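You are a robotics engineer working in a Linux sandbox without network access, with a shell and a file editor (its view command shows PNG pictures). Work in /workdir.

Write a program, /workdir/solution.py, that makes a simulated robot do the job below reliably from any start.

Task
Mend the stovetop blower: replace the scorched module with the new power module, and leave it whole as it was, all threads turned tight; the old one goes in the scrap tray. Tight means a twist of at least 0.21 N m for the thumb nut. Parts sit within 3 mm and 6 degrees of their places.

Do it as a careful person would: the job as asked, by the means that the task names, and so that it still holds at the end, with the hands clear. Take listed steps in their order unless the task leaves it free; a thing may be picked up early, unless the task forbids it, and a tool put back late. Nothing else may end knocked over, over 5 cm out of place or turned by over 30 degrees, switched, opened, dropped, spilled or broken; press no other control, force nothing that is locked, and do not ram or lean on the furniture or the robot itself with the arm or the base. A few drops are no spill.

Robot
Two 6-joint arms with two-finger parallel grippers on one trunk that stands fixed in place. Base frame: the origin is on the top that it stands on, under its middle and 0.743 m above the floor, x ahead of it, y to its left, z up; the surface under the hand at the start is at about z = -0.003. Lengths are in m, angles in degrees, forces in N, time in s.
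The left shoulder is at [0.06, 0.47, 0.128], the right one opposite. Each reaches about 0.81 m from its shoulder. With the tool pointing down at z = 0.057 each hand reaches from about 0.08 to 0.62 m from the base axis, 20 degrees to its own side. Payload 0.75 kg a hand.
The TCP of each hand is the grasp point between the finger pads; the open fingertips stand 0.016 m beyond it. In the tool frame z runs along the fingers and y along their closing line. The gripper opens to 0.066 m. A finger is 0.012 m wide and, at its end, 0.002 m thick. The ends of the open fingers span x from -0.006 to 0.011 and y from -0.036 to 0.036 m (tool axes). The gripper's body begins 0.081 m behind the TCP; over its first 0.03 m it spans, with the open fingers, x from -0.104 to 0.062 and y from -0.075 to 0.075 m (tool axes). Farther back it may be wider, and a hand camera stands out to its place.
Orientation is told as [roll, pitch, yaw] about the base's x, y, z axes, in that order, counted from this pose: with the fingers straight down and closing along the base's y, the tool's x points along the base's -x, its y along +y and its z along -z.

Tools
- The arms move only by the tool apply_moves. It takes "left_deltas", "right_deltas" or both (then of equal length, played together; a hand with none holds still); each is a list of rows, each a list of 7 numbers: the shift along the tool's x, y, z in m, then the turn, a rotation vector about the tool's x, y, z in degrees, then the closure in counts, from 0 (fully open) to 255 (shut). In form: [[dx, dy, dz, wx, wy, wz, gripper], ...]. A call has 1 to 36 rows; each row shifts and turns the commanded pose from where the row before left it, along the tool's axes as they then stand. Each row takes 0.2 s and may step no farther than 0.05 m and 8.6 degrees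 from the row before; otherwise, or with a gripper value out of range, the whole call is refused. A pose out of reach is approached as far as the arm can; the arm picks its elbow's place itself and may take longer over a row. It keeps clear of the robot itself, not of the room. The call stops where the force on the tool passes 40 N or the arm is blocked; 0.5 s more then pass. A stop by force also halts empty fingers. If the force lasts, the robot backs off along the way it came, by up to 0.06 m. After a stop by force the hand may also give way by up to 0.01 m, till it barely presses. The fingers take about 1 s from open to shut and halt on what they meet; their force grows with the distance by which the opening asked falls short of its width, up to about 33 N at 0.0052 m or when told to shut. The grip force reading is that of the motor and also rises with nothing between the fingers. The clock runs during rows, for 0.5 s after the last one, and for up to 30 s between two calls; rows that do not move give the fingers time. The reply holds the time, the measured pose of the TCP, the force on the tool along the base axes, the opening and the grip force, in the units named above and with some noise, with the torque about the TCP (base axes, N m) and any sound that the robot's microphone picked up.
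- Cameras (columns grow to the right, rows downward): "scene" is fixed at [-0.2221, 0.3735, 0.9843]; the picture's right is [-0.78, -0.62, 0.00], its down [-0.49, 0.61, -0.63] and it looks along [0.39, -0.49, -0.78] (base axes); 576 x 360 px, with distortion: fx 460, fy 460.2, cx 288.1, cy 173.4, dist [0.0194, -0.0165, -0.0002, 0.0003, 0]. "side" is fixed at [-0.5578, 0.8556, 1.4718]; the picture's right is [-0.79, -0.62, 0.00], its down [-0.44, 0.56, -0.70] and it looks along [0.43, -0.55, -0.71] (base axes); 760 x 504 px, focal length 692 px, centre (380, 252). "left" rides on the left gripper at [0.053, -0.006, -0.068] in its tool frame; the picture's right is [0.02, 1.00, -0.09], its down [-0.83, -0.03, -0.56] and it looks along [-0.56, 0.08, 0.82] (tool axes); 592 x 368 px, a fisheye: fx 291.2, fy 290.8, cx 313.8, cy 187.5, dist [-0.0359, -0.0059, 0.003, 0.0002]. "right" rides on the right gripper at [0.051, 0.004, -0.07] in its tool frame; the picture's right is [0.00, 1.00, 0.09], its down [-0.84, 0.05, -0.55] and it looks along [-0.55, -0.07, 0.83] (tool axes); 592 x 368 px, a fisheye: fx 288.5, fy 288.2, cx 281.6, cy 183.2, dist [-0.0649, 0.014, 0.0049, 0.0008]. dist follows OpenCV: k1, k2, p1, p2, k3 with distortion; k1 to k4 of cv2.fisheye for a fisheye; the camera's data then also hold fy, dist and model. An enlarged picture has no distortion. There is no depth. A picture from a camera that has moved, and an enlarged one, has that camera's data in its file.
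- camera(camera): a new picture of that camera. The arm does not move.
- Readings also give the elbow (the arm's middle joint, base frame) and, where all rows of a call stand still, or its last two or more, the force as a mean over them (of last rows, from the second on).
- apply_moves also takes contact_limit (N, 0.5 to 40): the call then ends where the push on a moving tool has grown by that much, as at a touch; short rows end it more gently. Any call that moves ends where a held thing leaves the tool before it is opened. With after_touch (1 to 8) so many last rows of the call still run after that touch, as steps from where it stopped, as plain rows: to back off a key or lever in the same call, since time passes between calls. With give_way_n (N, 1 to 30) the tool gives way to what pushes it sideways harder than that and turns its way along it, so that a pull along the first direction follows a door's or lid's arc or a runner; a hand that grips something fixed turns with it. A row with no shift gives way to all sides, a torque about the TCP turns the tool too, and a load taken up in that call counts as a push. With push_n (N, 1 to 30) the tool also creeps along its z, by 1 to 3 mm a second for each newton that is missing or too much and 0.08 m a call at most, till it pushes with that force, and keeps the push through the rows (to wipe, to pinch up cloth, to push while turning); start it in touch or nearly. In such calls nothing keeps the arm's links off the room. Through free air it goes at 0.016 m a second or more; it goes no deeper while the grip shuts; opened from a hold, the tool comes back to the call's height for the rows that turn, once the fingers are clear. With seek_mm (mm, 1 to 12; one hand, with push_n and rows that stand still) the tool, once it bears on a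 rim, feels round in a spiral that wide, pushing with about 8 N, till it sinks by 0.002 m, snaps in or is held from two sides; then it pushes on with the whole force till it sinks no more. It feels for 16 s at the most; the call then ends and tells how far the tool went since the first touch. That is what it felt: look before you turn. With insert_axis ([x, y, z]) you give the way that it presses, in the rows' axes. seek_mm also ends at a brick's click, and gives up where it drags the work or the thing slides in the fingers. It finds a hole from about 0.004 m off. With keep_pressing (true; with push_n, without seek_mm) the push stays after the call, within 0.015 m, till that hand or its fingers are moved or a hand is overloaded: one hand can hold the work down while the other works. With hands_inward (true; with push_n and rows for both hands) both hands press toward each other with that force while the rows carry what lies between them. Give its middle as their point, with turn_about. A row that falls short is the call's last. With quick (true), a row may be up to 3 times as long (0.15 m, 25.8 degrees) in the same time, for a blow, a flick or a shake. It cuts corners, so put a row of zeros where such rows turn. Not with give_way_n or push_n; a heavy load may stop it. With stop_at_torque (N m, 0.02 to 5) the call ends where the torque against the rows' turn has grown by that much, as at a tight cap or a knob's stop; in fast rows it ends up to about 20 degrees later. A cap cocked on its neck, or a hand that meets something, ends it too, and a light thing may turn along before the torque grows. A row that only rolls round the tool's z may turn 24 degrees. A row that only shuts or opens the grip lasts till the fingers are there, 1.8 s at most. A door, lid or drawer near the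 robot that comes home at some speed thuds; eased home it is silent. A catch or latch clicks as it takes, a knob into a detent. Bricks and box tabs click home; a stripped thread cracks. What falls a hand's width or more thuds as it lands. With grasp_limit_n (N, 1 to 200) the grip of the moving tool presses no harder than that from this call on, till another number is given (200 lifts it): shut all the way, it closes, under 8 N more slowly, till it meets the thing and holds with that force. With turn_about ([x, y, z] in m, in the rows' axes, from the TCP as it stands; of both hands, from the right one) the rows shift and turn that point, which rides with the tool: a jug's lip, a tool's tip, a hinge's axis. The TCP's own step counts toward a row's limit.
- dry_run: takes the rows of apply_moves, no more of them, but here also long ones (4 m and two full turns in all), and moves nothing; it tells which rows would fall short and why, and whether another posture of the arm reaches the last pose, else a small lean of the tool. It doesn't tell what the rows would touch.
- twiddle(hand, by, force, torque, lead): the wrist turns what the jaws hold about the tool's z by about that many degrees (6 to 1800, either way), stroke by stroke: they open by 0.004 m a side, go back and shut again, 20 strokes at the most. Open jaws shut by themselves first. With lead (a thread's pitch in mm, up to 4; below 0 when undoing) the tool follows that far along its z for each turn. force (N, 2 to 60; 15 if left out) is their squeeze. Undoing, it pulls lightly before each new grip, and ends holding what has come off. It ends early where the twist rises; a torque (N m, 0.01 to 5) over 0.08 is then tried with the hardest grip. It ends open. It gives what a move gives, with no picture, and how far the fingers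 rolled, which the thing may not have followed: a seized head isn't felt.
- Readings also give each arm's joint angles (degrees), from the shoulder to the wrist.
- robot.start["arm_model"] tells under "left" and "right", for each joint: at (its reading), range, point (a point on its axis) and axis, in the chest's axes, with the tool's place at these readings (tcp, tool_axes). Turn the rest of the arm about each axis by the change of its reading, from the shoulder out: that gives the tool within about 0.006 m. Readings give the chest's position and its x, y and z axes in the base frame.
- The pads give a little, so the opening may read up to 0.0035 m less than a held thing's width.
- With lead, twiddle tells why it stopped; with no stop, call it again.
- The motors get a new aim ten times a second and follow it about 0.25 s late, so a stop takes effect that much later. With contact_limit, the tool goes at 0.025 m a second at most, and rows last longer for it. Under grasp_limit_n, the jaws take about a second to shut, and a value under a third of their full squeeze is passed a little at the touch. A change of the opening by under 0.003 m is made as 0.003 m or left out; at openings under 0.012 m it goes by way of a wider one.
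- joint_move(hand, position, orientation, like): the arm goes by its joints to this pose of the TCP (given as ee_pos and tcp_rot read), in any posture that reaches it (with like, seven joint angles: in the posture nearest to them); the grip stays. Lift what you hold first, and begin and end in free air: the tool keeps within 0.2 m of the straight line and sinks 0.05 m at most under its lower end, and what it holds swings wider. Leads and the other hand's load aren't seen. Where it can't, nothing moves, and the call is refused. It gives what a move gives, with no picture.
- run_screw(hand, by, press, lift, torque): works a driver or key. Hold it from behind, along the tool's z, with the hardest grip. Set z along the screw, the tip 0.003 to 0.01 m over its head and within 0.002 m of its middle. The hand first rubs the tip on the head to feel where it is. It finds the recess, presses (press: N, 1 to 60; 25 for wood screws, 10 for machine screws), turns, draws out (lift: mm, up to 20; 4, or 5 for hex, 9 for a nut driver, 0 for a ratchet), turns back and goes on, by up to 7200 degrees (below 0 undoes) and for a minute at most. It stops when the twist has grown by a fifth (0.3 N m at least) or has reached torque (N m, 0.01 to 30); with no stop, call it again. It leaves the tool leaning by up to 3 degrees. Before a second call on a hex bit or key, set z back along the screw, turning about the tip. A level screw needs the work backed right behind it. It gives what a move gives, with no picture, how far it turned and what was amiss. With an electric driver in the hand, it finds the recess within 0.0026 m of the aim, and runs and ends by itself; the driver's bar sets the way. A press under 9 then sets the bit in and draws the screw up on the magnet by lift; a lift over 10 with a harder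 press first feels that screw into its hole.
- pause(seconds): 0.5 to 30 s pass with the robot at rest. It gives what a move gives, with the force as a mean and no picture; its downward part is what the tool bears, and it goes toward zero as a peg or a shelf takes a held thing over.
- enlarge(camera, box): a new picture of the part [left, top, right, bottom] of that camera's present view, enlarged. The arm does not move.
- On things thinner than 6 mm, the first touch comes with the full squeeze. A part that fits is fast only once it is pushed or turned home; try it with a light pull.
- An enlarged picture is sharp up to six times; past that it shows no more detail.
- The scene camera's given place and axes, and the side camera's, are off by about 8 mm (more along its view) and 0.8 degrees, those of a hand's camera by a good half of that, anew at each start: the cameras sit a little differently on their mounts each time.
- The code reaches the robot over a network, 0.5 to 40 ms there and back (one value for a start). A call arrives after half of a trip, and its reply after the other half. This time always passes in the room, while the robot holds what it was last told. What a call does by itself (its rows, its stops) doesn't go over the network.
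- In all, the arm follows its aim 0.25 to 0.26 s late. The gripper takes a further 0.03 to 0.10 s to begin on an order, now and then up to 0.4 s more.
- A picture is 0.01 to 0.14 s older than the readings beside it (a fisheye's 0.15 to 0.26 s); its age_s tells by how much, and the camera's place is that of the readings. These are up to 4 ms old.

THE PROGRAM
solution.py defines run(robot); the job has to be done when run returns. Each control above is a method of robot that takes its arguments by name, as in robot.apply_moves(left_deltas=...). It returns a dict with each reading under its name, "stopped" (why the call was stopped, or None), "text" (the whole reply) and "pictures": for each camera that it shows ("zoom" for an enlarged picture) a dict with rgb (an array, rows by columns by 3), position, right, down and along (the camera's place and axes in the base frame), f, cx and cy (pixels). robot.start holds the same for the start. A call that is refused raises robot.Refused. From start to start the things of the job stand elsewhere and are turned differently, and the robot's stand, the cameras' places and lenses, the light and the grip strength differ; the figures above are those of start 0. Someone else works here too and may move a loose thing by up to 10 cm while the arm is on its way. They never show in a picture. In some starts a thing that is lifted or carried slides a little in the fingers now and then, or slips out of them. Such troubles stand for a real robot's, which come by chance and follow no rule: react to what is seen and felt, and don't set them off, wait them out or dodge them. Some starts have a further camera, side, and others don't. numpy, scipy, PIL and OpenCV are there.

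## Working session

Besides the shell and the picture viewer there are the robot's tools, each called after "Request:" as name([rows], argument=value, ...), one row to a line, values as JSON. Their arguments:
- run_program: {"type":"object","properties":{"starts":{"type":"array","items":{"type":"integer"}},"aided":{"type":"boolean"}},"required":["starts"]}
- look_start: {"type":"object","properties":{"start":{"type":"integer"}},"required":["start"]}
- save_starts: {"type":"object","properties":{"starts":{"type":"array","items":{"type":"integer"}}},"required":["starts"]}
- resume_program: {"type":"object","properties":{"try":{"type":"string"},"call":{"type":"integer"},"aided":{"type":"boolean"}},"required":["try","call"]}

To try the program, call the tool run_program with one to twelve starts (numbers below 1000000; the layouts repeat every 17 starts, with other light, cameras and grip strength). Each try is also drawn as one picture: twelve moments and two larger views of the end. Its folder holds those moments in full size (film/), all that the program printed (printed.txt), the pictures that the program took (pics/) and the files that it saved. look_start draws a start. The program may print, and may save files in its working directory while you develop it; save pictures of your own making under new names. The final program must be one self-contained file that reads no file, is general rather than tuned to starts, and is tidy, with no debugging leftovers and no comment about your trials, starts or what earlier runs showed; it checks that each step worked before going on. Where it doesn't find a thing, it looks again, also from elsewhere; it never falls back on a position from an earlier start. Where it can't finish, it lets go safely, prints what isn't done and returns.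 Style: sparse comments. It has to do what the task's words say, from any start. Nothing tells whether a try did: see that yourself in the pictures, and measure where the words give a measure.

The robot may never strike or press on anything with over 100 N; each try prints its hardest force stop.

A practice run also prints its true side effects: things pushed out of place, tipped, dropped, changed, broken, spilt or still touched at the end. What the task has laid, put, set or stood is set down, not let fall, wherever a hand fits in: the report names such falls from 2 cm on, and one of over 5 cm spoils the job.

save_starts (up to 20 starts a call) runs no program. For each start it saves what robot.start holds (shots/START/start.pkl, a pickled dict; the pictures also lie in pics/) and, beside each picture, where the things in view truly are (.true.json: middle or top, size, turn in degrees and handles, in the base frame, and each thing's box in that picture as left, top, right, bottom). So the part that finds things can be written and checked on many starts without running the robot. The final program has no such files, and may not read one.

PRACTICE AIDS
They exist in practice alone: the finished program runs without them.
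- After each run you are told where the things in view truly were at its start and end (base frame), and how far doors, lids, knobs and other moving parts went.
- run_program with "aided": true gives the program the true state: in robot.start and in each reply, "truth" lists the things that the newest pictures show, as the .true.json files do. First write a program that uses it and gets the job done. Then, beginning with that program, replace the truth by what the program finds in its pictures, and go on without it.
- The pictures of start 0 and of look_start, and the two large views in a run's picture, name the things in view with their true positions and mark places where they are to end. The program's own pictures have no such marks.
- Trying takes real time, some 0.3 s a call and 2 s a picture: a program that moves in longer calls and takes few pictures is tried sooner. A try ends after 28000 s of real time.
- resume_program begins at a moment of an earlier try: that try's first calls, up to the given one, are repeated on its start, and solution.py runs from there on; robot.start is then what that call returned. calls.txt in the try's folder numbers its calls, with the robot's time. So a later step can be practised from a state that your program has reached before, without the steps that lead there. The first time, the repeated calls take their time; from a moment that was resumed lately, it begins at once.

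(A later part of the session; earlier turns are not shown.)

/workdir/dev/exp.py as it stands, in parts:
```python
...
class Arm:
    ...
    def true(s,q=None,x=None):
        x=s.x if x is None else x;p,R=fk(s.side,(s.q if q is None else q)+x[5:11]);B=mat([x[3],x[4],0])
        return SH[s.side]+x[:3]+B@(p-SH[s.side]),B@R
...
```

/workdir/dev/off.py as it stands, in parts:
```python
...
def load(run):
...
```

```bash
cd /workdir && cat dev/parts/7_look.py dev/parts/3_vision.py; cat dev/x1.py
```

```text
# ---------------------------------------------------------------- keeping track of things

SYMMETRY = {"nut": 20, "module": 90, "copper": 180, "sink": 180, "tray": 180, "bracket": 360, "foot": 360}
SURE = {"nut": 0.5, "module": 0.56, "copper": 0.54, "sink": 0.54, "tray": 0.35, "bracket": 0.42, "foot": 0.4}


def assembly(bench, thing):
    """The shape of a thing with all that is mounted on it, and the shapes that may hide it."""
    parts = bench.carried_by(thing)
    return Shape.union([thing.shape] + [part.shape.at(part.local) for part in parts]), bench.bodies([thing, *parts])


def locate(bench, view, thing, T, radius):
    """Fits a thing to the view within radius of T; gives the score and the pose."""
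    def merit(fit):
        return fit[0] - 0.004 * length(offset(T, fit[1])[3:5])

    shape, covers = assembly(bench, thing)
    spread, steps = np.array([0.004, 0.004, 0.004, 3, 3, 3]), [[0] * 5 + [yaw] for yaw in (0, -5, 5, -10, 10)]
    if thing.carrier:
        _, across, along = view.tool()[:3, :3].T
        steps = [np.r_[slide * MM * along, tilt * across] for slide in range(-6, 9, 2) for tilt in range(-12, 13, 2)]
    elif thing.kind != "bracket":
        spread = np.array([0.005, 0.005, view.arm.doubt, 0.2, 0.2, 6])
    near = refine(view, shape, T, spread, covers)
    if near[0] > SURE[thing.kind] + 0.16:
        return near
    found = view.match(shape, [nudge(T, step) for step in steps], radius, covers, keep=6, axes=T[:3, :3])
    fits = [refine(view, shape, G, 2 * spread, covers, (20, 14, 9, 6, 4, 3)[first:])
            for _, G in [near, *found] for first in (0, 2)]
    far = refine(view, shape, max(fits, key=merit)[1], spread, covers)
    return far if merit(far) > merit(near) + 0.01 else near


def look(arm, thing, radius=0.02):
    """Measures a thing, or the blower that it is mounted on; gives the view, or None if it isn't there."""
    bench = arm.bench
    whole = bench.foot if thing.carrier is bench.foot else thing
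    view = arm.zoom(thing.body().centre, whole.shape.radius + radius)
    score, T = locate(bench, view, whole, whole.here(), radius)
    note("look", whole.name, score, offset(whole.here(), T) * [1e3, 1e3, 1e3, 1, 1, 1], show=(view, *assembly(bench, whole), T))
    if score < SURE[whole.kind]:
        return None
    whole.place(T, whole.carrier)
    return view


def misfit(bench, view, thing):
    """Measures how a mounted part sits; gives its offset from the seat in the blower's axes."""
    tight = thing.kind == "nut"
    spread = [0.0004, 0.0004, 0.004, 1, 1, 0.01] if tight else [0.002, 0.002, 0.002, 2, 2, 2]
    covers = bench.bodies([thing])
    score, T = best_of([refine(view, thing.shape, raised(thing.here(), height), spread, covers)
                        for height in (-2 * MM, 0, 2 * MM)])
    note("misfit", thing.name, score, offset(thing.seat, inverse(bench.foot.here()) @ T) * [1e3, 1e3, 1e3, 1, 1, 1], show=(view, thing.shape, covers, T))
    if score < SURE[thing.kind] * 0.8:
        raise Trouble(f"the {thing.name} isn't seen in its seat")
    return offset(thing.seat, inverse(bench.foot.here()) @ T)


def lying(bench, thing):
    """The pose in which a thing rests on the table; the bracket leans back on a blade."""
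    T = turn(x=-43 if thing.kind == "bracket" else 0)
    return raised(T, bench.table - apply(T, thing.shape.corners)[:, 2].min())


def candidates(bench, views, thing):
    """Poses at which the thing may lie under these views, the likeliest first."""
    shape, rest, found = assembly(bench, thing)[0], lying(bench, thing), []
    yaws = (0,) if thing.kind == "nut" else range(0, SYMMETRY[thing.kind], 10)
    tiles, radius = ((-0.12, 0, 0.12), 0.065) if shape.high[2] > 0.05 else ((0,), 0.2)
    for view, x, y in itertools.product(views, tiles, tiles):
        eye, sight = view.camera()[:3, 3], view.tool()[:3, :3] @ SIGHT
        centre = (eye + sight * (bench.table - eye[2]) / sight[2])[:2] + [x, y]
        found += view.match(shape, [shift(*centre) @ turn(z=yaw) @ rest for yaw in yaws], radius, colour=thing.colour)
    twins = [other.here() for other in bench.things if other.kind == thing.kind and other is not thing]
    return [T for _, T in sorted(found, key=lambda result: -result[0])
            if -0.07 < T[0, 3] < 0.58 and abs(T[1, 3]) < 0.6 and all(length((T - twin)[:2, 3]) > 0.02 for twin in twins)]


def confirm(bench, thing, T):
    """Takes a close look at a place where the thing may be."""
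    arm, body = bench.arm_for(T), assembly(bench, thing)[0].at(T)
    if not arm.overlook(body.centre, np.clip(body.high[2] + 0.13, 0.2, 0.33)):
        return False
    view = arm.zoom(body.centre, body.radius + 0.04)
    score, T = locate(bench, view, thing, T, 0.04)
    note("confirm", thing.name, score, T[:3, 3] * 1e3, show=(view, *assembly(bench, thing), T))
    if score >= SURE[thing.kind]:
        thing.place(T)
    return score >= SURE[thing.kind]


def scan(bench):
    """Pictures of the whole table from both hands."""
    views = []
    for arm in bench.arms:
        for x, y, yaw, lean in ((0.13, 0.29, 0, 10), (0.08, 0.14, 0, 10), (0.22, 0.14, 0, 10), (0.3, 0.14, 180, 20),
                                (0.3, 0.33, 180, 20)):
            arm.travel(arm.via(shift(x, y * arm.sign, 0.36) @ turn(z=yaw) @ turn(y=lean) @ DOWN))
            views.append(arm.glance())
        arm.go_home()
    return views


def find_blower(bench, views):
    """Looks down on each likely nut till the whole blower shows."""
    nuts = sorted((nut for view in views for nut in spot_nuts(view)), key=lambda nut: -nut[0])
    for spin, (_, top) in zip((0, 60, -60, 120, -120, 0, 60, -60), nuts):
        arm = bench.arm_for(pose(top))
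        score, T = spot_blower(arm.glance()) if arm.overlook(top, 0.36, spin) else (0, None)
        note("blower", score, top * 1e3)
        arm.go_home()
        if score > 0.22:
            return T
    raise Trouble("the blower can't be found")


def search(bench, thing, views=None):
    """Finds a thing in these views or round its last place, or else anywhere on the table."""
    if views is None:
        arm = bench.arm_for(thing.here())
        views = [arm.glance()] if arm.overlook(thing.here()[:3, 3], 0.36) else []
    for again in (False, True):
        if any(confirm(bench, thing, T) for T in candidates(bench, scan(bench) if again else views, thing)[:3 + 3 * again]):
            return
    raise Trouble(f"the {thing.name} can't be found")


def tune(arm, known):
    """Calibrates an arm on views of the whole blower from all round."""
    bench, views = arm.bench, []
    T = bench.foot.here()
    crown = apply(T, [0, 0, 0.14])
    for spin, outward, sideways in ((0, 0, 0), (50, 25, 15), (100, 5, -15), (150, 20, 0), (60, 30, -20), (0, 35, 0),
                                    (-60, 10, -20), (-100, 25, 20), (-150, 10, 0), (-30, 5, 20)):
        if arm.overlook(crown, 0.285 + outward * MM, spin, outward, sideways):
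            views.append(arm.zoom(crown, 0.1))
    arm.go_home()
    return calibrate(arm, views, T, bench.scale, known)
# ---------------------------------------------------------------- vision

def camera_pose(picture):
    u, _, v = np.linalg.svd(np.column_stack([picture[k] for k in ("right", "down", "along")]))
    return pose(picture["position"], u @ v)


def pixels(lens, points):
    """Picture places of points that are given in the camera's own axes."""
    if lens.get("model") == "fisheye":
        radius = length(points[..., :2]) + 1e-12
        angle = np.arctan2(radius, points[..., 2]).clip(max=1.4)
        gain = angle * np.polyval([*lens["dist"][::-1], 1], angle ** 2) / radius
    else:
        gain = 1 / points[..., 2].clip(min=1e-4)
    return points[..., :2] * gain[..., None] * [lens["f"], lens.get("fy", lens["f"])] + [lens["cx"], lens["cy"]]


def sample(image, places):
    return cv2.remap(image, places.astype("f4"), None, cv2.INTER_LINEAR, borderValue=(90, 90, 90))


def tint(colour, image):
    """How well each pixel of a white-balanced plan view has this colour, from 0 to 1."""
    r, g, b = cv2.split(cv2.GaussianBlur(image, (0, 0), 1) + 6)
    warm, red = (r - b) / (r + b), (r - g) / (r + g)
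    if colour == "brass":
        return np.clip(np.minimum(warm * 6 - 0.5, 3.6 - red * 8), 0, 1)
    if colour == "red":
        return np.clip(red * 8 - 1.6, 0, 1)
    level = (r + g + b) / 3
    level = level / (cv2.medianBlur((level / 2).clip(0, 255).astype("u1"), 101) * 2.0 + 1)
    if colour == "white":
        return np.clip(np.minimum(level * 5 - 5, 2 - abs(warm) * 8), 0, 1)
    return np.clip(3.2 - level * 3.2, 0, 1)


class View:
    """A hand camera's picture, with the joint angles at which it was taken."""

    def __init__(self, arm, picture):
        self.arm, self.q, self.gap, self.lens = arm, arm.q, arm.gap, picture
        self.mount = inverse(arm.forward(arm.q)) @ camera_pose(picture)
        image = np.asarray(picture["rgb"], "f4") / arm.white
        self.image = cv2.GaussianBlur(image * np.float32(130 / max(np.percentile(image, 80), 15)), (0, 0), 0.8)
        self.size = np.array(image.shape[1::-1])

    def tool(self, errors=None):
        return self.arm.tool(self.q, errors)

    def camera(self, errors=None):
        return self.tool(errors) @ nudge(self.mount, (self.arm.errors if errors is None else errors)[11:17])

    def shows(self, points, covers=()):
        camera = self.camera()
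        local = apply(inverse(camera), points)
        places = pixels(self.lens, local)
        shown = (places > 4).all(1) & (places < self.size - 5).all(1) & (unit(local)[:, 2] > 0.55)
        shown[shown] = ~fingers(self.gap).at(self.tool()).hides(camera[:3, 3], points[shown], self.arm.doubt)
        for cover in covers:
            shown[shown] = ~cover.hides(camera[:3, 3], points[shown])
        return shown

    def edges(self, shape, T, covers=()):
        """The shape's edge points and tangents that this picture can show."""
        edges = shape.outline(apply(inverse(T), self.camera()[:3, 3]))
        return edges[self.shows(apply(T, edges[:, :3]), [shape.at(T), *covers])]

    def trace(self, edges, relative, reach):
        """Seeks each edge across its direction; gives the places found, the normals and the strengths."""
        if not len(edges):
            return np.zeros((0, 2)), np.zeros((0, 2)), np.zeros(0)
        places = pixels(self.lens, apply(relative, edges[:, :3]))
        along = unit(pixels(self.lens, apply(relative, edges[:, :3] + 1e-5 * edges[:, 3:])) - places)
        across = along[:, ::-1] * [1, -1]
        steps = np.arange(-reach - 2, reach + 3)
        line = places[:, None] + steps[:, None] * across[:, None]
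        strips = [sample(self.image, line + k * along[:, None]) for k in (-2, 0, 2)]
        profile = sum(strips) / 3
        slope = length(profile[:, 2:] - profile[:, :-2])
        before, middle, after = slope[:, :-2], slope[:, 1:-1], slope[:, 2:]
        floor = 2.5 + 0.03 * length(profile[:, 2:-2]) + 0.7 * length(strips[2] - strips[0])[:, 2:-2]
        strength = (middle >= before) * (middle > after) * middle ** 2 / (middle ** 2 + floor ** 2)
        best = np.arange(len(edges)), (strength * middle ** 0.3 * np.exp(-(steps[2:-2] / reach) ** 2 * 1.5)).argmax(1)
        fraction = (after - before)[best] / (2 * (2 * middle - before - after)[best].clip(min=1e-3))
        return places + (steps[2:-2][best[1]] + fraction.clip(-0.5, 0.5))[:, None] * across, across, strength[best]

    def agreement(self, shape, T, covers=()):
        """The share of the shape's edges that the picture has where they should be."""
        edges, relative = self.edges(shape, T, covers), inverse(self.camera()) @ T
        found, _, strength = self.trace(edges, relative, 3)
        miss = length(found - pixels(self.lens, apply(relative, edges[:, :3])))
        return (strength * np.exp(-(miss / 1.8) ** 2)).sum() / (len(edges) + 5)

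    def plan(self, plane, half, cell):
        """The picture laid out on a frame's x-y plane, and that plane's points."""
        steps = np.arange(-half, half + 1) * cell
        grid = apply(plane, np.stack([*np.meshgrid(steps, steps), np.zeros((len(steps),) * 2)], -1))
        camera = self.camera()
        blur = 0.4 * cell * self.lens["f"] / length((camera - plane)[:3, 3])
        image = cv2.GaussianBlur(self.image, (0, 0), blur) if blur > 0.6 else self.image
        return sample(image, pixels(self.lens, apply(inverse(camera), grid))), grid

    def match(self, shape, guesses, radius, covers=(), colour=None, keep=3, axes=None):
        """Slides each guessed pose over the picture, along x and y of the axes; gives the best (score, pose) pairs."""
        plane = pose(guesses[0][:3, 3], axes)
        plane = plane @ shift(z=np.percentile(apply(inverse(plane) @ guesses[0], shape.corners)[:, 2], 60))
        eye, flat = self.camera()[:3, 3], inverse(plane)
        cell = float(np.clip(length(apply(flat, eye)) / 300, 0.5 * MM, MM))
        span = int(radius / cell)
        rim = int((length(apply(flat @ guesses[0], shape.corners)).max() * 1.2 + 0.01) / cell)
        image, _ = self.plan(plane, span + rim, cell)
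        gy, gx = np.gradient(np.log(cv2.GaussianBlur(image, (0, 0), 0.7) + 25), axis=(0, 1))
        field = np.stack([(gx * gx - gy * gy).sum(-1), (2 * gx * gy).sum(-1)], -1)
        field /= (gx * gx + gy * gy).sum(-1)[..., None] + 0.04 ** 2
        hue = tint(colour, image).astype("f4") if colour else None
        results = []
        for T in guesses:
            placed = shape.at(T)
            edges = placed.outline(eye)
            edges = edges[~placed.hides(eye, edges[:, :3])]
            whole = len(edges)
            if radius < 0.06:
                edges = edges[self.shows(edges[:, :3], covers)]
            rays = (np.stack([edges[:, :3], edges[:, :3] + 1e-5 * edges[:, 3:]]) - eye) @ plane[:3, :3]
            spots = (apply(flat, eye) - rays * apply(flat, eye)[2] / rays[..., 2:].clip(max=-1e-3))[..., :2] / cell
            spots = spots[:, (abs(spots[0]) < rim - 1).all(1)]
            if spots.shape[1] < 15:
                continue
            dx, dy = unit(spots[1] - spots[0]).T
            cells = (spots[0] + rim).round().astype("i4")
            stencil = np.zeros((2 * rim + 1, 2 * rim + 1, 2), "f4")
            np.add.at(stencil, (cells[:, 1], cells[:, 0]), np.c_[dy * dy - dx * dx, -2 * dx * dy])
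            score = cv2.matchTemplate(field, stencil, cv2.TM_CCORR) / (len(cells) * whole) ** 0.5
            if colour:
                patch = cv2.fillConvexPoly(np.zeros(stencil.shape[:2], "f4"), cv2.convexHull(cells), 1)
                score = (score + 0.1) * cv2.matchTemplate(hue, patch / patch.sum(), cv2.TM_CCORR) ** 2
            for _ in range(keep):
                _, top, _, spot = cv2.minMaxLoc(score)
                results.append((top, plane @ shift(*(np.array(spot) - span) * cell) @ flat @ T))
                cv2.circle(score, spot, max(5, span // 12), -1, -1)
        return sorted(results, key=lambda result: -result[0])[:keep]


def adjust(sightings, spread, reaches, start=None):
    """Fits values with the given prior spread so that the edges fall on those in the pictures.

    Each sighting is a view, its edges, and their pose in the camera as a function of the values.
    """
    spread = np.array(spread, float)
    values = np.zeros(len(spread)) if start is None else np.array(start, float)
    for reach in reaches:
        rows, misses, weights = [], [], []
        for view, edges, relative in sightings:
            found, across, strength = view.trace(edges, relative(values), reach)
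            trials = values + np.vstack([0 * spread, np.diag(spread) * 1e-3])
            gaps = np.array([((pixels(view.lens, apply(relative(v), edges[:, :3])) - found) * across).sum(1)
                             for v in trials])
            rows.append((gaps[1:] - gaps[0]).T * 1e3)
            misses.append(gaps[0])
            weights.append(strength ** 2 * 100 / (len(edges) + 50))
        rows, misses, weights = np.vstack(rows), np.concatenate(misses), np.concatenate(weights)
        step = np.zeros(len(spread))
        for _ in range(5):
            trust = weights / (1 + ((misses + rows @ step) / (0.45 * reach)) ** 2) ** 2 * (3 / reach) ** 2
            step = -np.linalg.solve(rows.T * trust @ rows + np.eye(len(spread)), rows.T * trust @ misses + values / spread)
        values = values + step * spread
    return values


def refine(view, shape, T, spread, covers=(), reaches=(8, 5, 3, 3, 3)):
    """How well the shape fits the view near T, and the pose at which it does."""
    camera = inverse(view.camera())
    sighting = view, view.edges(shape, T, covers), lambda step: camera @ nudge(T, step)
    fitted = nudge(T, adjust([sighting], spread, reaches))
    return view.agreement(shape, fitted, covers), fitted


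def best_of(results):
    return max(results, key=lambda result: result[0], default=(0.0, None))



def tru(nut):
    T=REC.last.get('truth') or []
    f=[t for t in T if t['name'] in('blower foot','heat sink','motor bracket')]
    n=[t for t in T if t['name']=='thumb nut' and length(np.array(t['centre'][:2])-nut.here()[:2,3])<.045]
    return (n[0]['yaw'] if n else np.nan,f[0]['yaw'] if f else np.nan,n[0]['centre'][2]*1e3 if n else np.nan)
def stroke(sp,sense,press,limit=.42):
    arm=sp.arm;sp.keep_centred();arm.squeeze=200;peak=0
    arm.play(sp.swing(-sense*sp.half)+arm.jaw_rows(0,3));f0=REC.last[arm.side+'_force'][2]
    if press: arm.dip(press*MM*(arm.span(arm.here())/.4)**2,free=False)
    note('S',sense,press,arm.span(arm.here()),f0,np.array(REC.last[arm.side+'_force']),*tru(sp.nut))
    while peak<limit and sense*sp.angle<sp.half:
        arm.play(sp.swing(sense*min(sp.half,sense*sp.angle+(14 if peak<.2 and sense>0 else 7)),6))
        tw=sense*(WRIST_STIFFNESS*(arm.aim-arm.q)[5]+arm.twist)/2;peak=max(peak,tw)
        note('T',sp.angle,(arm.aim-arm.q)[5],arm.twist,arm.gap*1e3,*tru(sp.nut))
    arm.relax();arm.jaws(sp.wide);sp.measure();return peak
def probe(bench,nut):
    arm=bench.arm_for(nut.here());sp=Spanner(arm,nut)
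    stroke(sp,-1,6,.6);stroke(sp,-1,0,.6)
    for k in range(14):
        if stroke(sp,1,6)>.38: break
    let_go(arm,nut)
def down(bench,nut):
    arm=bench.arm_for(nut.here());sp=Spanner(arm,nut)
    for k in range(30):
        note('D',*tru(nut))
        if sp.rise<1.9*MM: break
        sp.spin((sp.rise-1.6*MM)/PITCH*360)
    let_go(arm,nut)
def some(bench,nut):
    arm=bench.arm_for(nut.here());sp=Spanner(arm,nut)
    for k in range(int(round(240/(2*sp.half)))):
        if stroke(sp,1,6)>.38: break
    let_go(arm,nut)
def loosen(bench,nut):
    arm=bench.arm_for(nut.here());sp=Spanner(arm,nut)
    stroke(sp,-1,6,.6);stroke(sp,-1,6,.6);stroke(sp,-1,0,.6);let_go(arm,nut)
_sv=Job.survey
def survey(self,bench,_):
    _sv(self,bench,_);N=[t for t in bench.things if t.kind=='nut']
    self.steps=[(a,n) for a in (probe,take_off,put_on,down,some,some,some,some,loosen) for n in N]
Job.survey=survey
```

```bash
cd /workdir && cat dev/parts/1_geometry.py dev/parts/6_survey.py; cat dev/sub.py dev/off.py; cat lg st tw sh_; ls runs | tail -30
```

```text
"""Mend the stovetop blower: strip it down, swap its module, and build it up again."""
import contextlib
import itertools
from collections import namedtuple

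import cv2
import numpy as np
from scipy.optimize import least_squares
from scipy.spatial import ConvexHull
from scipy.spatial.transform import Rotation

MM = 0.001
DEG = np.pi / 180


class Trouble(Exception):
    """A step that could not be done."""


# ---------------------------------------------------------------- poses

def pose(position=(0, 0, 0), rotation=None):
    T = np.eye(4)
    T[:3, 3] = position
    if rotation is not None:
        T[:3, :3] = rotation
    return T


def shift(x=0.0, y=0.0, z=0.0):
    return pose((x, y, z))


def turn(x=0.0, y=0.0, z=0.0):
    return pose(rotation=cv2.Rodrigues(np.array([x, y, z], float) * DEG)[0])


def inverse(T):
    return np.linalg.inv(T)


def apply(T, points):
    return np.asarray(points) @ T[:3, :3].T + T[:3, 3]


def nudge(T, step):
    """Shifts T and turns it about its own origin, both along the outer axes."""
    return pose(T[:3, 3] + step[:3], turn(*step[3:6])[:3, :3] @ T[:3, :3])


def offset(A, B):
    """The step that nudges A into B."""
    swing = Rotation.from_matrix(B[:3, :3] @ A[:3, :3].T).as_rotvec(degrees=True)
    return np.r_[B[:3, 3] - A[:3, 3], swing]


def raised(T, height):
    return shift(z=height) @ T


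def heading(vector):
    return np.arctan2(vector[1], vector[0]) / DEG


def length(vectors):
    return np.linalg.norm(vectors, axis=-1)


def unit(vectors):
    return vectors / (length(vectors)[..., None] + 1e-12)


# ---------------------------------------------------------------- shapes

def block(xs, ys, zs):
    return np.array(list(itertools.product(xs, ys, zs)), float)


def drum(x, y, radius, zs, sides=24):
    angles = np.arange(sides) * 2 * np.pi / sides
    return np.array([(x + radius * np.cos(a), y + radius * np.sin(a), z) for z in zs for a in angles])


def stitches(a, b, normal, other, spacing):
    """Rows of point, tangent and the two face normals along one edge."""
    count = max(1, round(length(b - a) / spacing))
    return [np.r_[a + (b - a) * (k + 0.5) / count, unit(b - a), normal, other] for k in range(count)]


class Shape:
    """Convex solids, with points along their edges."""

    def __init__(self, solids, edges):
        self.solids, self.edges = solids, edges
        self.corners = np.vstack([corners for _, corners in solids])
        self.low, self.high = self.corners.min(0), self.corners.max(0)
        self.centre, self.radius = (self.low + self.high) / 2, length((self.high - self.low)[:2]) / 2

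    @classmethod
    def build(cls, solids, holes=(), scale=1.0, spacing=2.5):
        hulls, edges = [], []
        for corners in solids:
            hull = ConvexHull(corners)
            planes = np.unique(hull.equations.round(5), axis=0)
            hulls.append((planes * [1, 1, 1, scale * MM], corners[hull.vertices] * scale * MM))
            for i, k in np.ndindex(hull.neighbors.shape):
                j = hull.neighbors[i, k]
                normals = hull.equations[[i, j], :3]
                if i < j and normals[0] @ normals[1] < 0.9999:
                    edges += stitches(*corners[np.delete(hull.simplices[i], k)], *normals, spacing)
        for x, y, z, radius in holes:
            rim = drum(x, y, radius, [z], 20)
            for a, b in zip(rim, np.roll(rim, 1, 0)):
                edges += stitches(a, b, (0, 0, 1), (0, 0, 0), spacing)
        edges = np.array(edges)
        edges[:, :3] *= scale * MM
        return cls(hulls, edges)

    @classmethod
    def union(cls, shapes):
        return cls([s for shape in shapes for s in shape.solids], np.vstack([s.edges for s in shapes]))

    def at(self, T):
        back = inverse(T)
        edges = (self.edges.reshape(-1, 3) @ T[:3, :3].T).reshape(-1, 12)
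        edges[:, :3] += T[:3, 3]
        return Shape([(planes @ back, apply(T, corners)) for planes, corners in self.solids], edges)

    def outline(self, eye):
        """Creases that face the eye, and the silhouettes of round faces."""
        points, _, first, second = np.split(self.edges, 4, axis=1)
        facing = [((eye - points) * normal).sum(1) > 0 for normal in (first, second)]
        crease = (first * second).sum(1) < 0.7
        return self.edges[np.where(crease, facing[0] | facing[1], facing[0] ^ facing[1]), :6]

    def hides(self, eye, points, slack=-0.15 * MM):
        hidden = np.zeros(len(points), bool)
        for planes, _ in self.solids:
            rate = (points - eye) @ planes[:, :3].T + 1e-12
            cut = (slack - planes[:, :3] @ eye - planes[:, 3]) / rate
            hidden |= np.where(rate < 0, cut, 0).max(1) < np.where(rate > 0, cut, 1).min(1).clip(max=1)
        return hidden

    def distance(self, points, limit):
        points = points[((points > self.low - limit) & (points < self.high + limit)).all(1)]
        for planes, corners in self.solids:
            near = ((points > corners.min(0) - limit) & (points < corners.max(0) + limit)).all(1)
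            if near.any():
                limit = min(limit, (points[near] @ planes[:, :3].T + planes[:, 3]).max(1).min())
                if limit < 0:
                    break
        return limit

    def clearance(self, others, limit):
        for other in others:
            if limit > 0 and (self.low < other.high + limit).all() and (self.high > other.low - limit).all():
                limit = self.distance(other.edges[:, :3], other.distance(self.edges[:, :3], limit))
        return limit


# ---------------------------------------------------------------- finding things

def blower_head(scale):
    nuts = [model("nut", scale).at(seat("nut", scale, x)) for x in (-STUD_X, STUD_X)]
    return Shape.union([model("bracket", scale).at(seat("bracket", scale)), *nuts])


def spot_nuts(view):
    found = view.match(model("nut", 1), [shift(*view.camera()[:2, 3], 0.14)], 0.2, colour="brass", keep=8)
    return [(score, T[:3, 3] + [0, 0, 0.015]) for score, T in found if score > 0.08]


def spot_blower(view):
    """Seeks two brass nuts a stud spacing apart, with the propeller beside them."""
    head, eye, results = blower_head(1), view.camera()[:3, 3], []
    blades = apply(seat("bracket", 1), [solid.mean(0) * MM for solid in propeller(0)])
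    for (_, a), (_, b) in itertools.permutations(spot_nuts(view), 2):
        if 0.08 < length(a - b) < 0.125:
            middle = eye + ((a + b) / 2 - eye) * 2 * STUD_X * MM / length(a - b)
            guess = pose(middle) @ turn(z=heading(a - b)) @ shift(z=-0.159)
            for score, T in view.match(head, [guess], 0.006, keep=1):
                colours = sample(view.image, pixels(view.lens, apply(inverse(view.camera()) @ T, blades))[None])
                results.append((score * tint("brass", colours).mean(), pose([*(a + b)[:2] / 2, -0.005], T[:3, :3])))
    return best_of(results)


def spot_leaflet(views, table, covers):
    """The leaflet's stand as a wedge over the printed, tinted patch ahead."""
    total = count = 0
    for view in views:
        image, grid = view.plan(shift(0.25, 0, table), 360, 0.002)
        level = np.log(cv2.medianBlur(image, 3) + 15)
        busy = (cv2.morphologyEx(level.mean(-1), cv2.MORPH_GRADIENT, np.ones((5, 5))) * 2 - 0.3).clip(0, 1)
        warm = level[..., 0] - level[..., 1:].mean(-1)
        paper, grid = cv2.blur(busy + (warm * 10).clip(-1, 1) * (abs(warm) < 0.3), (5, 5))[::5, ::5], grid[::5, ::5]
        shown = view.shows(grid.reshape(-1, 3), covers).reshape(paper.shape)
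        shown &= (abs(grid[..., 0] - 0.37) < 0.18) & (abs(grid[..., 1]) < 0.56)
        total, count = total + paper * shown, count + shown
    paper = total / np.maximum(count, 1)
    paper = ((paper - np.percentile(paper[count > 0], 30) - 0.25).clip(-0.25, 0.3) * (count > 0)).astype("f4")
    y, x = np.mgrid[-35:36, -35:36]
    results = []
    for yaw in range(-45, 46, 3):
        depth, width, _ = apply(turn(z=-yaw), np.stack([x, y, 0 * x], -1)).transpose(2, 0, 1)
        inside = np.clip(depth + 0.5, 0, 1) * np.clip(21 + 0.15 * depth - abs(width), 0, 1)
        stencil = ((inside - 0.3) * (abs(depth - 4) < 10) * (abs(width) < 28)).astype("f4")
        _, top, _, (column, row) = cv2.minMaxLoc(cv2.filter2D(paper, -1, stencil, borderType=cv2.BORDER_CONSTANT))
        results.append((top, pose(grid[row, column]) @ turn(z=yaw)))
    wedge = np.vstack([block((-20, 230), (-250, 250), (0, 10)), block((160, 230), (-250, 250), [290])])
    return Shape.build([wedge], spacing=10).at(best_of(results)[1])


def calibrate(arm, views, T, scale, known=False):
    """Fits the arm's errors to views of the whole blower; gives the blower's pose and scale."""
    nut, head = model("nut", scale), blower_head(scale)
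    seats = [seat("nut", scale, x) for x in (-STUD_X, STUD_X)]
    stack = [model(kind, scale).at(seat(kind, scale)) for kind in ("foot", "module", "copper", "sink", "bracket")]
    body, crown = Shape.union(stack), [0, 0, 15 * scale * MM]
    spread = np.r_[ERROR_SPREAD, np.array([0.03, 0.03, 0.006, 10, 0.05]) * (0.001 if known else 1), MM, MM]

    def blower(values):
        return nudge(T, [*values[17:20], 0, 0, values[20]]) @ np.diag([1 + values[21]] * 3 + [1])

    def placed(values, k=None):
        return blower(values) if k is None else blower(values) @ raised(seats[k], values[22 + k])

    def seen(view, k=None):
        return lambda values: inverse(view.camera(values)) @ placed(values, k)

    def misses(values):
        return np.array([pixels(view.lens, apply(relative(values), point)) - place
                         for view, relative, point, place in marks])

    marks = []
    for view in views:
        guesses = [raised(T @ turn(z=yaw), z) for yaw in (-7, 0, 7) for z in (-0.016, 0, 0.016)]
        for _, rough in view.match(head, guesses, 0.055, keep=1):
            covers = [stack[-1].at(rough)]
            for k in (0, 1):
                score, N = best_of([refine(view, nut, N, [0.003, 0.003, 0.008, 1, 1, 0.01], covers)
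                                    for _, N in view.match(nut, [rough @ seats[k]], 0.01, covers, keep=1)])
                if score > 0.45:
                    marks.append((view, seen(view, k), crown, pixels(view.lens, apply(inverse(view.camera()) @ N, crown))))
    if len(marks) < len(views):
        raise Trouble("the blower isn't seen clearly")
    values = np.zeros(len(spread))
    for softness in (200, 20, 5, 2, 2):
        trust = 1 / np.hypot(1, length(misses(values)) / softness)[:, None]
        values = spread * least_squares(lambda u: np.r_[(misses(u * spread) * trust).ravel(), u], values / spread).x
    note("marks", length(misses(values)).round(1))
    arm.errors, arm.doubt = values[:17], 2 * MM
    nuts = [nut.at(placed(values, k)) for k in (0, 1)]
    sightings = [(view, view.edges(body, placed(values), nuts), seen(view)) for view in views]
    sightings += [(view, view.edges(nut, placed(values, k), [body.at(placed(values))]), seen(view, k))
                  for view in views for k in (0, 1)]
    values = adjust(sightings, spread, (6, 5, 4, 3, 3, 3), values)
    note("calibrated", np.median(length(misses(values))).round(2), (values / spread).round(1))
    arm.errors = values[:17]
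    return nudge(T, [*values[17:20], 0, 0, values[20]]), scale * (1 + values[21])


import glob
def sub(k,a,b):
    f=glob.glob(f'/workdir/dev/parts/{k}_*.py')[0] if isinstance(k,int) else k
    s=open(f).read();assert s.count(a)==1,(f,a[:60],s.count(a));open(f,'w').write(s.replace(a,b))
def redef(k,name,new):
    "replace a top-level or method definition"
    import re
    f=glob.glob(f'/workdir/dev/parts/{k}_*.py')[0];L=open(f).read().split('\n')
    I=[i for i,l in enumerate(L) if re.match(rf'\s*(def|class) {name}\b',l)];assert len(I)==1,(name,I);i=I[0];ind=len(L[i])-len(L[i].lstrip());j=i+1
    while j<len(L) and (not L[j].strip() or len(L[j])-len(L[j].lstrip())>ind): j+=1
    if new:
        while not L[j-1].strip(): j-=1
    open(f,'w').write('\n'.join(L[:i]+(new.strip('\n').split('\n') if new else [])+L[j:]))
import glob,pickle,sys,time
from PIL import Image
for f in sorted(glob.glob('/workdir/dev/parts/[1-9]*.py')): exec(compile(open(f).read(),f,'exec'))
np.set_printoptions(suppress=True,linewidth=200)
def load(run):
    d=sorted(glob.glob('/workdir/runs/'+run))[-1];P=pickle.load(open(d+'/pics.pkl','rb'));A={k:Kinematics(k) for k in('left','right')};V=[];T={}
    for k,a in A.items():
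        s=[p['rgb'][:150].reshape(-1,3) for p in P if p['cam']==k and p['tag']=='survey']
        a.white=np.ones(3,'f4')
        if s: s=np.vstack(s).astype('f4');s=s[s.mean(1)>np.median(s.mean(1))];a.white=np.median(s/s.mean(1)[:,None],0)
    for p in P:
        for t in p['truth'] or []: T[t['name']]=t
        if p['cam'] in A:
            a=A[p['cam']];a.q=np.degrees(p['q']);a.gap=p['gap'];v=View(a,p);v.tag=p['tag'];v.truth={t['name']:t for t in p['truth'] or []};V.append(v)
    return A,V,T
def tpose(t,z=None): return shift(*t['centre'][:2],t['foot_top_z'][0] if z is None else z)@turn(z=t['yaw'])
def paint(v,items,k=1.0,flip=False):
    im=cv2.resize((255*(v.image/255).clip(0,1)**0.75).astype('u1'),None,fx=k,fy=k,interpolation=cv2.INTER_CUBIC if k>1 else cv2.INTER_AREA)
    for P,col in items:
        for u in (pixels(v.lens,apply(inverse(v.camera()),P))+.5)*k-.5:
            if abs(u).max()<1e4: cv2.circle(im,tuple((u*16).round().astype(int).tolist()),12,col,-1,cv2.LINE_AA,4)
    return im[::-1,::-1] if flip else im
def tile(ims,cols,out='/workdir/pics/m.png'):
    h=max(i.shape[0] for i in ims);w=max(i.shape[1] for i in ims);rows=(len(ims)+cols-1)//cols
    m=np.zeros((h*rows,w*min(cols,len(ims)),3),'uint8')
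    for k,i in enumerate(ims): m[h*(k//cols):h*(k//cols)+i.shape[0],w*(k%cols):w*(k%cols)+i.shape[1]]=i if i.ndim==3 else i[...,None]
    Image.fromarray(m).save(out)
RUNS=[d.split('/')[-1] for d in sorted(glob.glob('/workdir/runs/023_*'))]
def note(*a): pass
def note(*a,**k): pass
class U(pickle.Unpickler):
    def persistent_load(s,k): return globals().get(k,k) if isinstance(k,str) else cmodel(*k)
def _img(v):
    image=np.asarray(v.lens["rgb"],"f4")/v.arm.white;v.image=cv2.GaussianBlur(image*np.float32(130/max(np.percentile(image,80),15)),(0,0),0.8);return v
def dbg(run,pat):
    "yields (name, job, extra) with views restored"
    for d in sorted(glob.glob('/workdir/runs/'+run)):
      for f in sorted(glob.glob(d+'/dbg/'+pat+'*.pkl')):
        J,x=U(open(f,'rb')).load()
        for v in (x or ()):
            for w in (v if isinstance(v,list) else [v]):
                if isinstance(w,View): _img(w)
        yield d.split('start')[-1]+':'+f.split('/')[-1][:-4],J,x
import functools
cmodel=functools.lru_cache(None)(lambda *k:model(*k))
#!/bin/bash
# lg RUNGLOB [from] [to]
d=$(ls -d /workdir/runs/$1 | tail -1); awk -v a=${2:-0} -v b=${3:-99999} '$1+0>=a && $1+0<=b && $1 ~ /^[0-9]+$/' $d/log.txt | sed 's/-0\.0\b/0/g; s/\b0\.0\b/0/g; s/\b0\././g' | (if [ -z "$M" ]; then grep -v "  moved"; else cat; fi) | cut -c1-170
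#!/usr/bin/env python3
# st RUNGLOB : score statistics and odd looks
import sys,glob,re,numpy as np,collections
S=collections.defaultdict(list);odd=[]
for d in sorted(glob.glob('/workdir/runs/'+sys.argv[1])):
    k=d.split('start')[1]
    for l in open(d+'/log.txt'):
        m=re.match(r'(\d+) (look|confirm|misfit) (.*) (\d\.\d\d) \[(.*)\]',l)
        if m:
            v=np.array(m[5].split(),float);kind=m[3].split()[-1];S[m[2],kind].append((float(m[4]),k+':'+m[1]))
            if m[2]=='look' and (abs(v[:3]).max()>3.5 or abs(v[3:5 if kind=='nut' else 6]).max()>4): odd.append(k+':'+re.sub(r'\b0\.','.',l.strip().replace('look ','')))
for k,v in sorted(S.items()): v.sort();print(*k,len(v),'med',v[len(v)//2][0],'low',*['%.2f@%s'%x for x in v[:4]])
if len(sys.argv)<3: print('\n'.join(odd))
#!/usr/bin/env python3
# tw RUNGLOB : compact view of nut work
import sys,glob,re,numpy as np
for d in sorted(glob.glob('/workdir/runs/'+sys.argv[1])):
    print('##',d.split('start')[1],end='');on=False
    for l in open(d+'/log.txt'):
        w=l.replace('[',' ').replace(']',' ').split()
        if len(w)<2: continue
        if w[1]=='=====':
            on=w[2]=='tighten' or (len(sys.argv)>2 and 'nut' in w)
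            if on: print('\n'+w[0],*w[2:4],end=': ')
        if not on: continue
        if w[1]=='step': print('%d'%round(100*(0.225*float(w[3])+float(w[4])/10)/2),end=' ')
        if w[1]=='misfit': print('<%s>'%w[-4],end=' ')
        if w[1]=='look' and w[2]=='blower' and (abs(float(w[-1]))>2 or max(abs(float(w[-6])),abs(float(w[-5])))>3): print('(%d,%d,%d°)'%tuple(round(float(w[k])) for k in(-6,-5,-1)),end=' ')
        if w[1] in('!!','AGAIN'): print('{'+w[0],l.split(None,1)[1].strip()[:70]+'}',end=' ')
    print()
#!/usr/bin/env python3
# sh_ COLS SCALE RUN:glob ...
import sys,glob
sys.path.insert(0,'/workdir');from mont import mont
F=[]
for a in sys.argv[3:]:
    r,g=a.split(':');d=sorted(glob.glob('/workdir/runs/'+(r if '_' in r else '*_start'+r)))[-1]
    for x in g.split(','): F+=sorted(glob.glob(d+'/dbg/'+('%04d'%int(x) if x.isdigit() else x)+'*.jpg'))
mont(F,'/workdir/pics/m.png',int(sys.argv[1]),float(sys.argv[2]));print(len(F))
025_start55
025_start62
025_start66
026_start54
026_start55
026_start62
026_start66
026_start69
026_start70
026_start73
026_start76
026_start78
026_start80
027_start100
027_start101
027_start85
027_start86
027_start87
027_start88
027_start90
027_start91
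027_start92
027_start95
027_start96
027_start97
028_start12
028_start16
028_start4
028_start8
028_start9
```

```bash
cd /workdir && cat dev/t2.py | head -40; python3 - <<'P'
import json,glob,pickle
import numpy as np
for d in sorted(glob.glob('shots/*'),key=lambda s:int(s.split('/')[1])):
    T={}
    for f in glob.glob(d+'/**/*.true.json',recursive=True):
        j=json.load(open(f));j=j if isinstance(j,list) else j.get('things',j)
        for t in j: T[t['name'],round(t['centre'][0],3)]=t
    n=[t for k,t in T.items() if k[0]=='thumb nut'];s=[t for k,t in T.items() if k[0]=='heat sink']
    if s: 
        sc=s[0]['size'][0]/.124 if 'size' in s[0] else 1
        print(d,[round((t['centre'][2]-s[0]['centre'][2])*1e3,1) for t in n],round(sc,3))
S=pickle.load(open('shots/0/start.pkl','rb'));print([(j['range']) for j in S['arm_model']['left']['joints']] if 'joints' in S['arm_model']['left'] else S['arm_model']['left'])
P
```

```text
exec(open('mkset.py').read())
def level(b,T): return shift(*T[:2,3],b.table)@turn(z=heading(T[:2,0]))
R={}
for k,n,x,b,v,name in SET:
    _img(v);nut=b.named(name);nut.local=raised(nut.seat,x*MM);b.foot.place(level(b,b.foot.here()))
    N=nut.here();cov=b.bodies([nut])
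    for _ in range(2): s,N=refine(v,nut.shape,N,[.004,.004,.006,.3,.3,.01],cov,(20,14,9,6,4,3,3))
    a=(N[2,3]-b.table-nut.seat[2,3])*1e3
    sh=Shape.union([b.foot.shape]+[p.shape.at(p.local) for p in b.carried_by(b.foot) if p.kind!='nut'])
    T=pose((N-nut.here())[:3,3]*[1,1,0])@b.foot.here()
    s,T=refine(v,sh,T,[.005,.005,.002,.2,.2,6],[nut.shape.at(N)],(14,9,6,4,3,3));b.foot.place(T)
    try: r=misfit(b,v,nut)[2]*1e3
    except Trouble: r=99
    R.setdefault(k,[]).append((x,a-x,r-x,s))
for k,a in R.items():
    a=np.array(a);print(k,len(a),'size',np.percentile(a[:,1],[0,20,50,80,100]).round(1),'par',np.percentile(a[:,2],[0,20,50,80,100]).round(1),a[:,3].min().round(2))Traceback (most recent call last):
  File "<stdin>", line 7, in <module>
KeyError: 'centre'
```

```bash
cd /workdir && python3 - <<'P'
import json,glob,pickle
import numpy as np
for d in sorted(glob.glob('shots/*'),key=lambda s:int(s.split('/')[1])):
    T={}
    for f in glob.glob(d+'/**/*.true.json',recursive=True):
        j=json.load(open(f));j=j if isinstance(j,list) else j.get('things',j)
        for t in j:
            if 'centre' in t: T[t['name'],round(t['centre'][0],3)]=t
    n=[t for k,t in T.items() if k[0]=='thumb nut'];s=[t for k,t in T.items() if k[0]=='heat sink']
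    if s: 
        sc=s[0]['size'][0]/.124 if 'size' in s[0] else 1
        print(d,[round((t['centre'][2]-s[0]['centre'][2])*1e3/sc+117,1) for t in n],round(sc,3))
print(n[0])
S=pickle.load(open('shots/0/start.pkl','rb'));print([(j['range']) for j in S['arm_model']['left']['joints']] if 'joints' in S['arm_model']['left'] else S['arm_model']['left'])
P
cd dev; python3 t2.py
```

```text
shots/0 [150.9, 151.9] 1.032
shots/1 [152.7, 151.8] 1.065
shots/2 [153.1, 154.0] 1.081
shots/3 [152.4, 151.5] 1.073
shots/4 [152.6, 153.5] 1.04
shots/5 [152.8, 152.8] 1.032
shots/6 [151.8, 152.9] 0.976
shots/7 [152.9, 150.8] 0.976
shots/8 [151.3, 152.3] 0.992
shots/9 [153.5, 151.6] 1.04
shots/10 [152.6, 152.6] 0.927
shots/11 [153.7, 151.5] 0.927
shots/12 [152.3, 152.3] 0.935
shots/13 [152.6, 152.6] 1.04
shots/14 [151.2, 153.3] 0.935
shots/15 [151.5, 153.7] 0.927
shots/16 [152.3, 151.2] 0.935
{'name': 'thumb nut', 'centre': [0.175, 0.061, 0.142], 'size': [0.024, 0.024, 0.014], 'yaw': -11.0, 'tilt': 0, 'foot_top_z': [0.135, 0.149], 'box': [249, -55, 291, -20]}
{'at': [48.91, -1.49, 0.01, 73.54, 0.08, 108.62, 48.81], 'range': [[-175.0, 175.0], [-104.0, 70.0], [0.0, 0.0], [2.0, 178.0], [-175.0, 175.0], [-105.0, 126.0], [-175.0, 175.0]], 'point': [[0.06, 0.47, -0.048], [0.06, 0.47, 0.0], [0.06, 0.47, 0.0], [0.094, 0.431, 0.3015], [0.219, 0.2876, 0.3631], [0.2816, 0.2159, 0.3939], [0.2807, 0.2168, 0.2892]], 'axis': [[0.0, 0.0, -1.0], [0.7537, 0.6572, 0.0], [0.0, 0.0, 0.0], [0.7537, 0.6572, 0.0], [-0.6252, 0.717, -0.3082], [0.754, 0.6569, -0.0013], [0.0087, -0.008, 0.9999]], 'slides': [False, False, False, False, False, False, False], 'tcp': [0.2799, 0.2175, 0.1942], 'tool_axes': [[-1.0, 0.0014, 0.0079], [0.0014, 1.0, 0.008], [-0.0079, 0.008, -0.9999]]}
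12if 4 size [0.6 0.6 0.6 0.8 1.1] par [0.8 0.8 0.9 0.9 1. ] 0.57
12is 8 size [0.7 1.  1.1 1.3 1.6] par [0.8 0.9 1.3 1.4 1.5] 0.58
16if 15 size [0.2 0.4 0.5 0.6 0.7] par [0.4 0.4 0.5 0.7 0.8] 0.57
16is 4 size [0.2 0.3 0.4 0.5 0.5] par [0.3 0.4 0.5 0.7 1. ] 0.57
16rf 21 size [-0.3  0.2  0.4  0.5  1.4] par [-0.4  0.2  0.5  0.6  1.2] 0.52
16rs 15 size [-1.2 -0.1  0.3  0.5  0.6] par [-0.3 -0.1  0.3  0.4  0.9] 0.5
t4if 12 size [0.7 1.3 1.5 1.6 1.7] par [-0.6  0.9  1.5  1.6  1.7] 0.57
t4is 12 size [0.8 1.4 1.6 1.7 1.9] par [0.7 0.9 1.4 1.5 1.5] 0.57
t4rf 19 size [0.5 1.1 1.3 1.5 1.9] par [-0.1  0.   0.9  1.4  1.7] 0.55
t4rs 25 size [0.7 1.3 1.6 1.8 2.1] par [0.9 1.2 1.4 1.6 2.3] 0.55
t8if 7 size [1.1 1.4 1.4 1.5 1.5] par [-0.1  0.7  1.   1.2  1.4] 0.55
t8is 11 size [1.  1.3 1.4 1.5 1.6] par [1.2 1.3 1.5 1.6 1.7] 0.56
t8rf 17 size [0.7 1.1 1.2 1.3 1.3] par [-0.3  1.1  1.4  1.9  2.2] 0.49
t8rs 14 size [0.7 1.3 1.5 1.6 1.9] par [0.4 1.  1.3 1.6 1.6] 0.54
t9if 16 size [1.  1.1 1.6 2.1 2.4] par [0.9 1.1 1.5 2.  2.2] 0.6
t9is 4 size [1.  1.5 1.9 2.2 2.4] par [0.9 1.5 2.  2.2 2.4] 0.61
```

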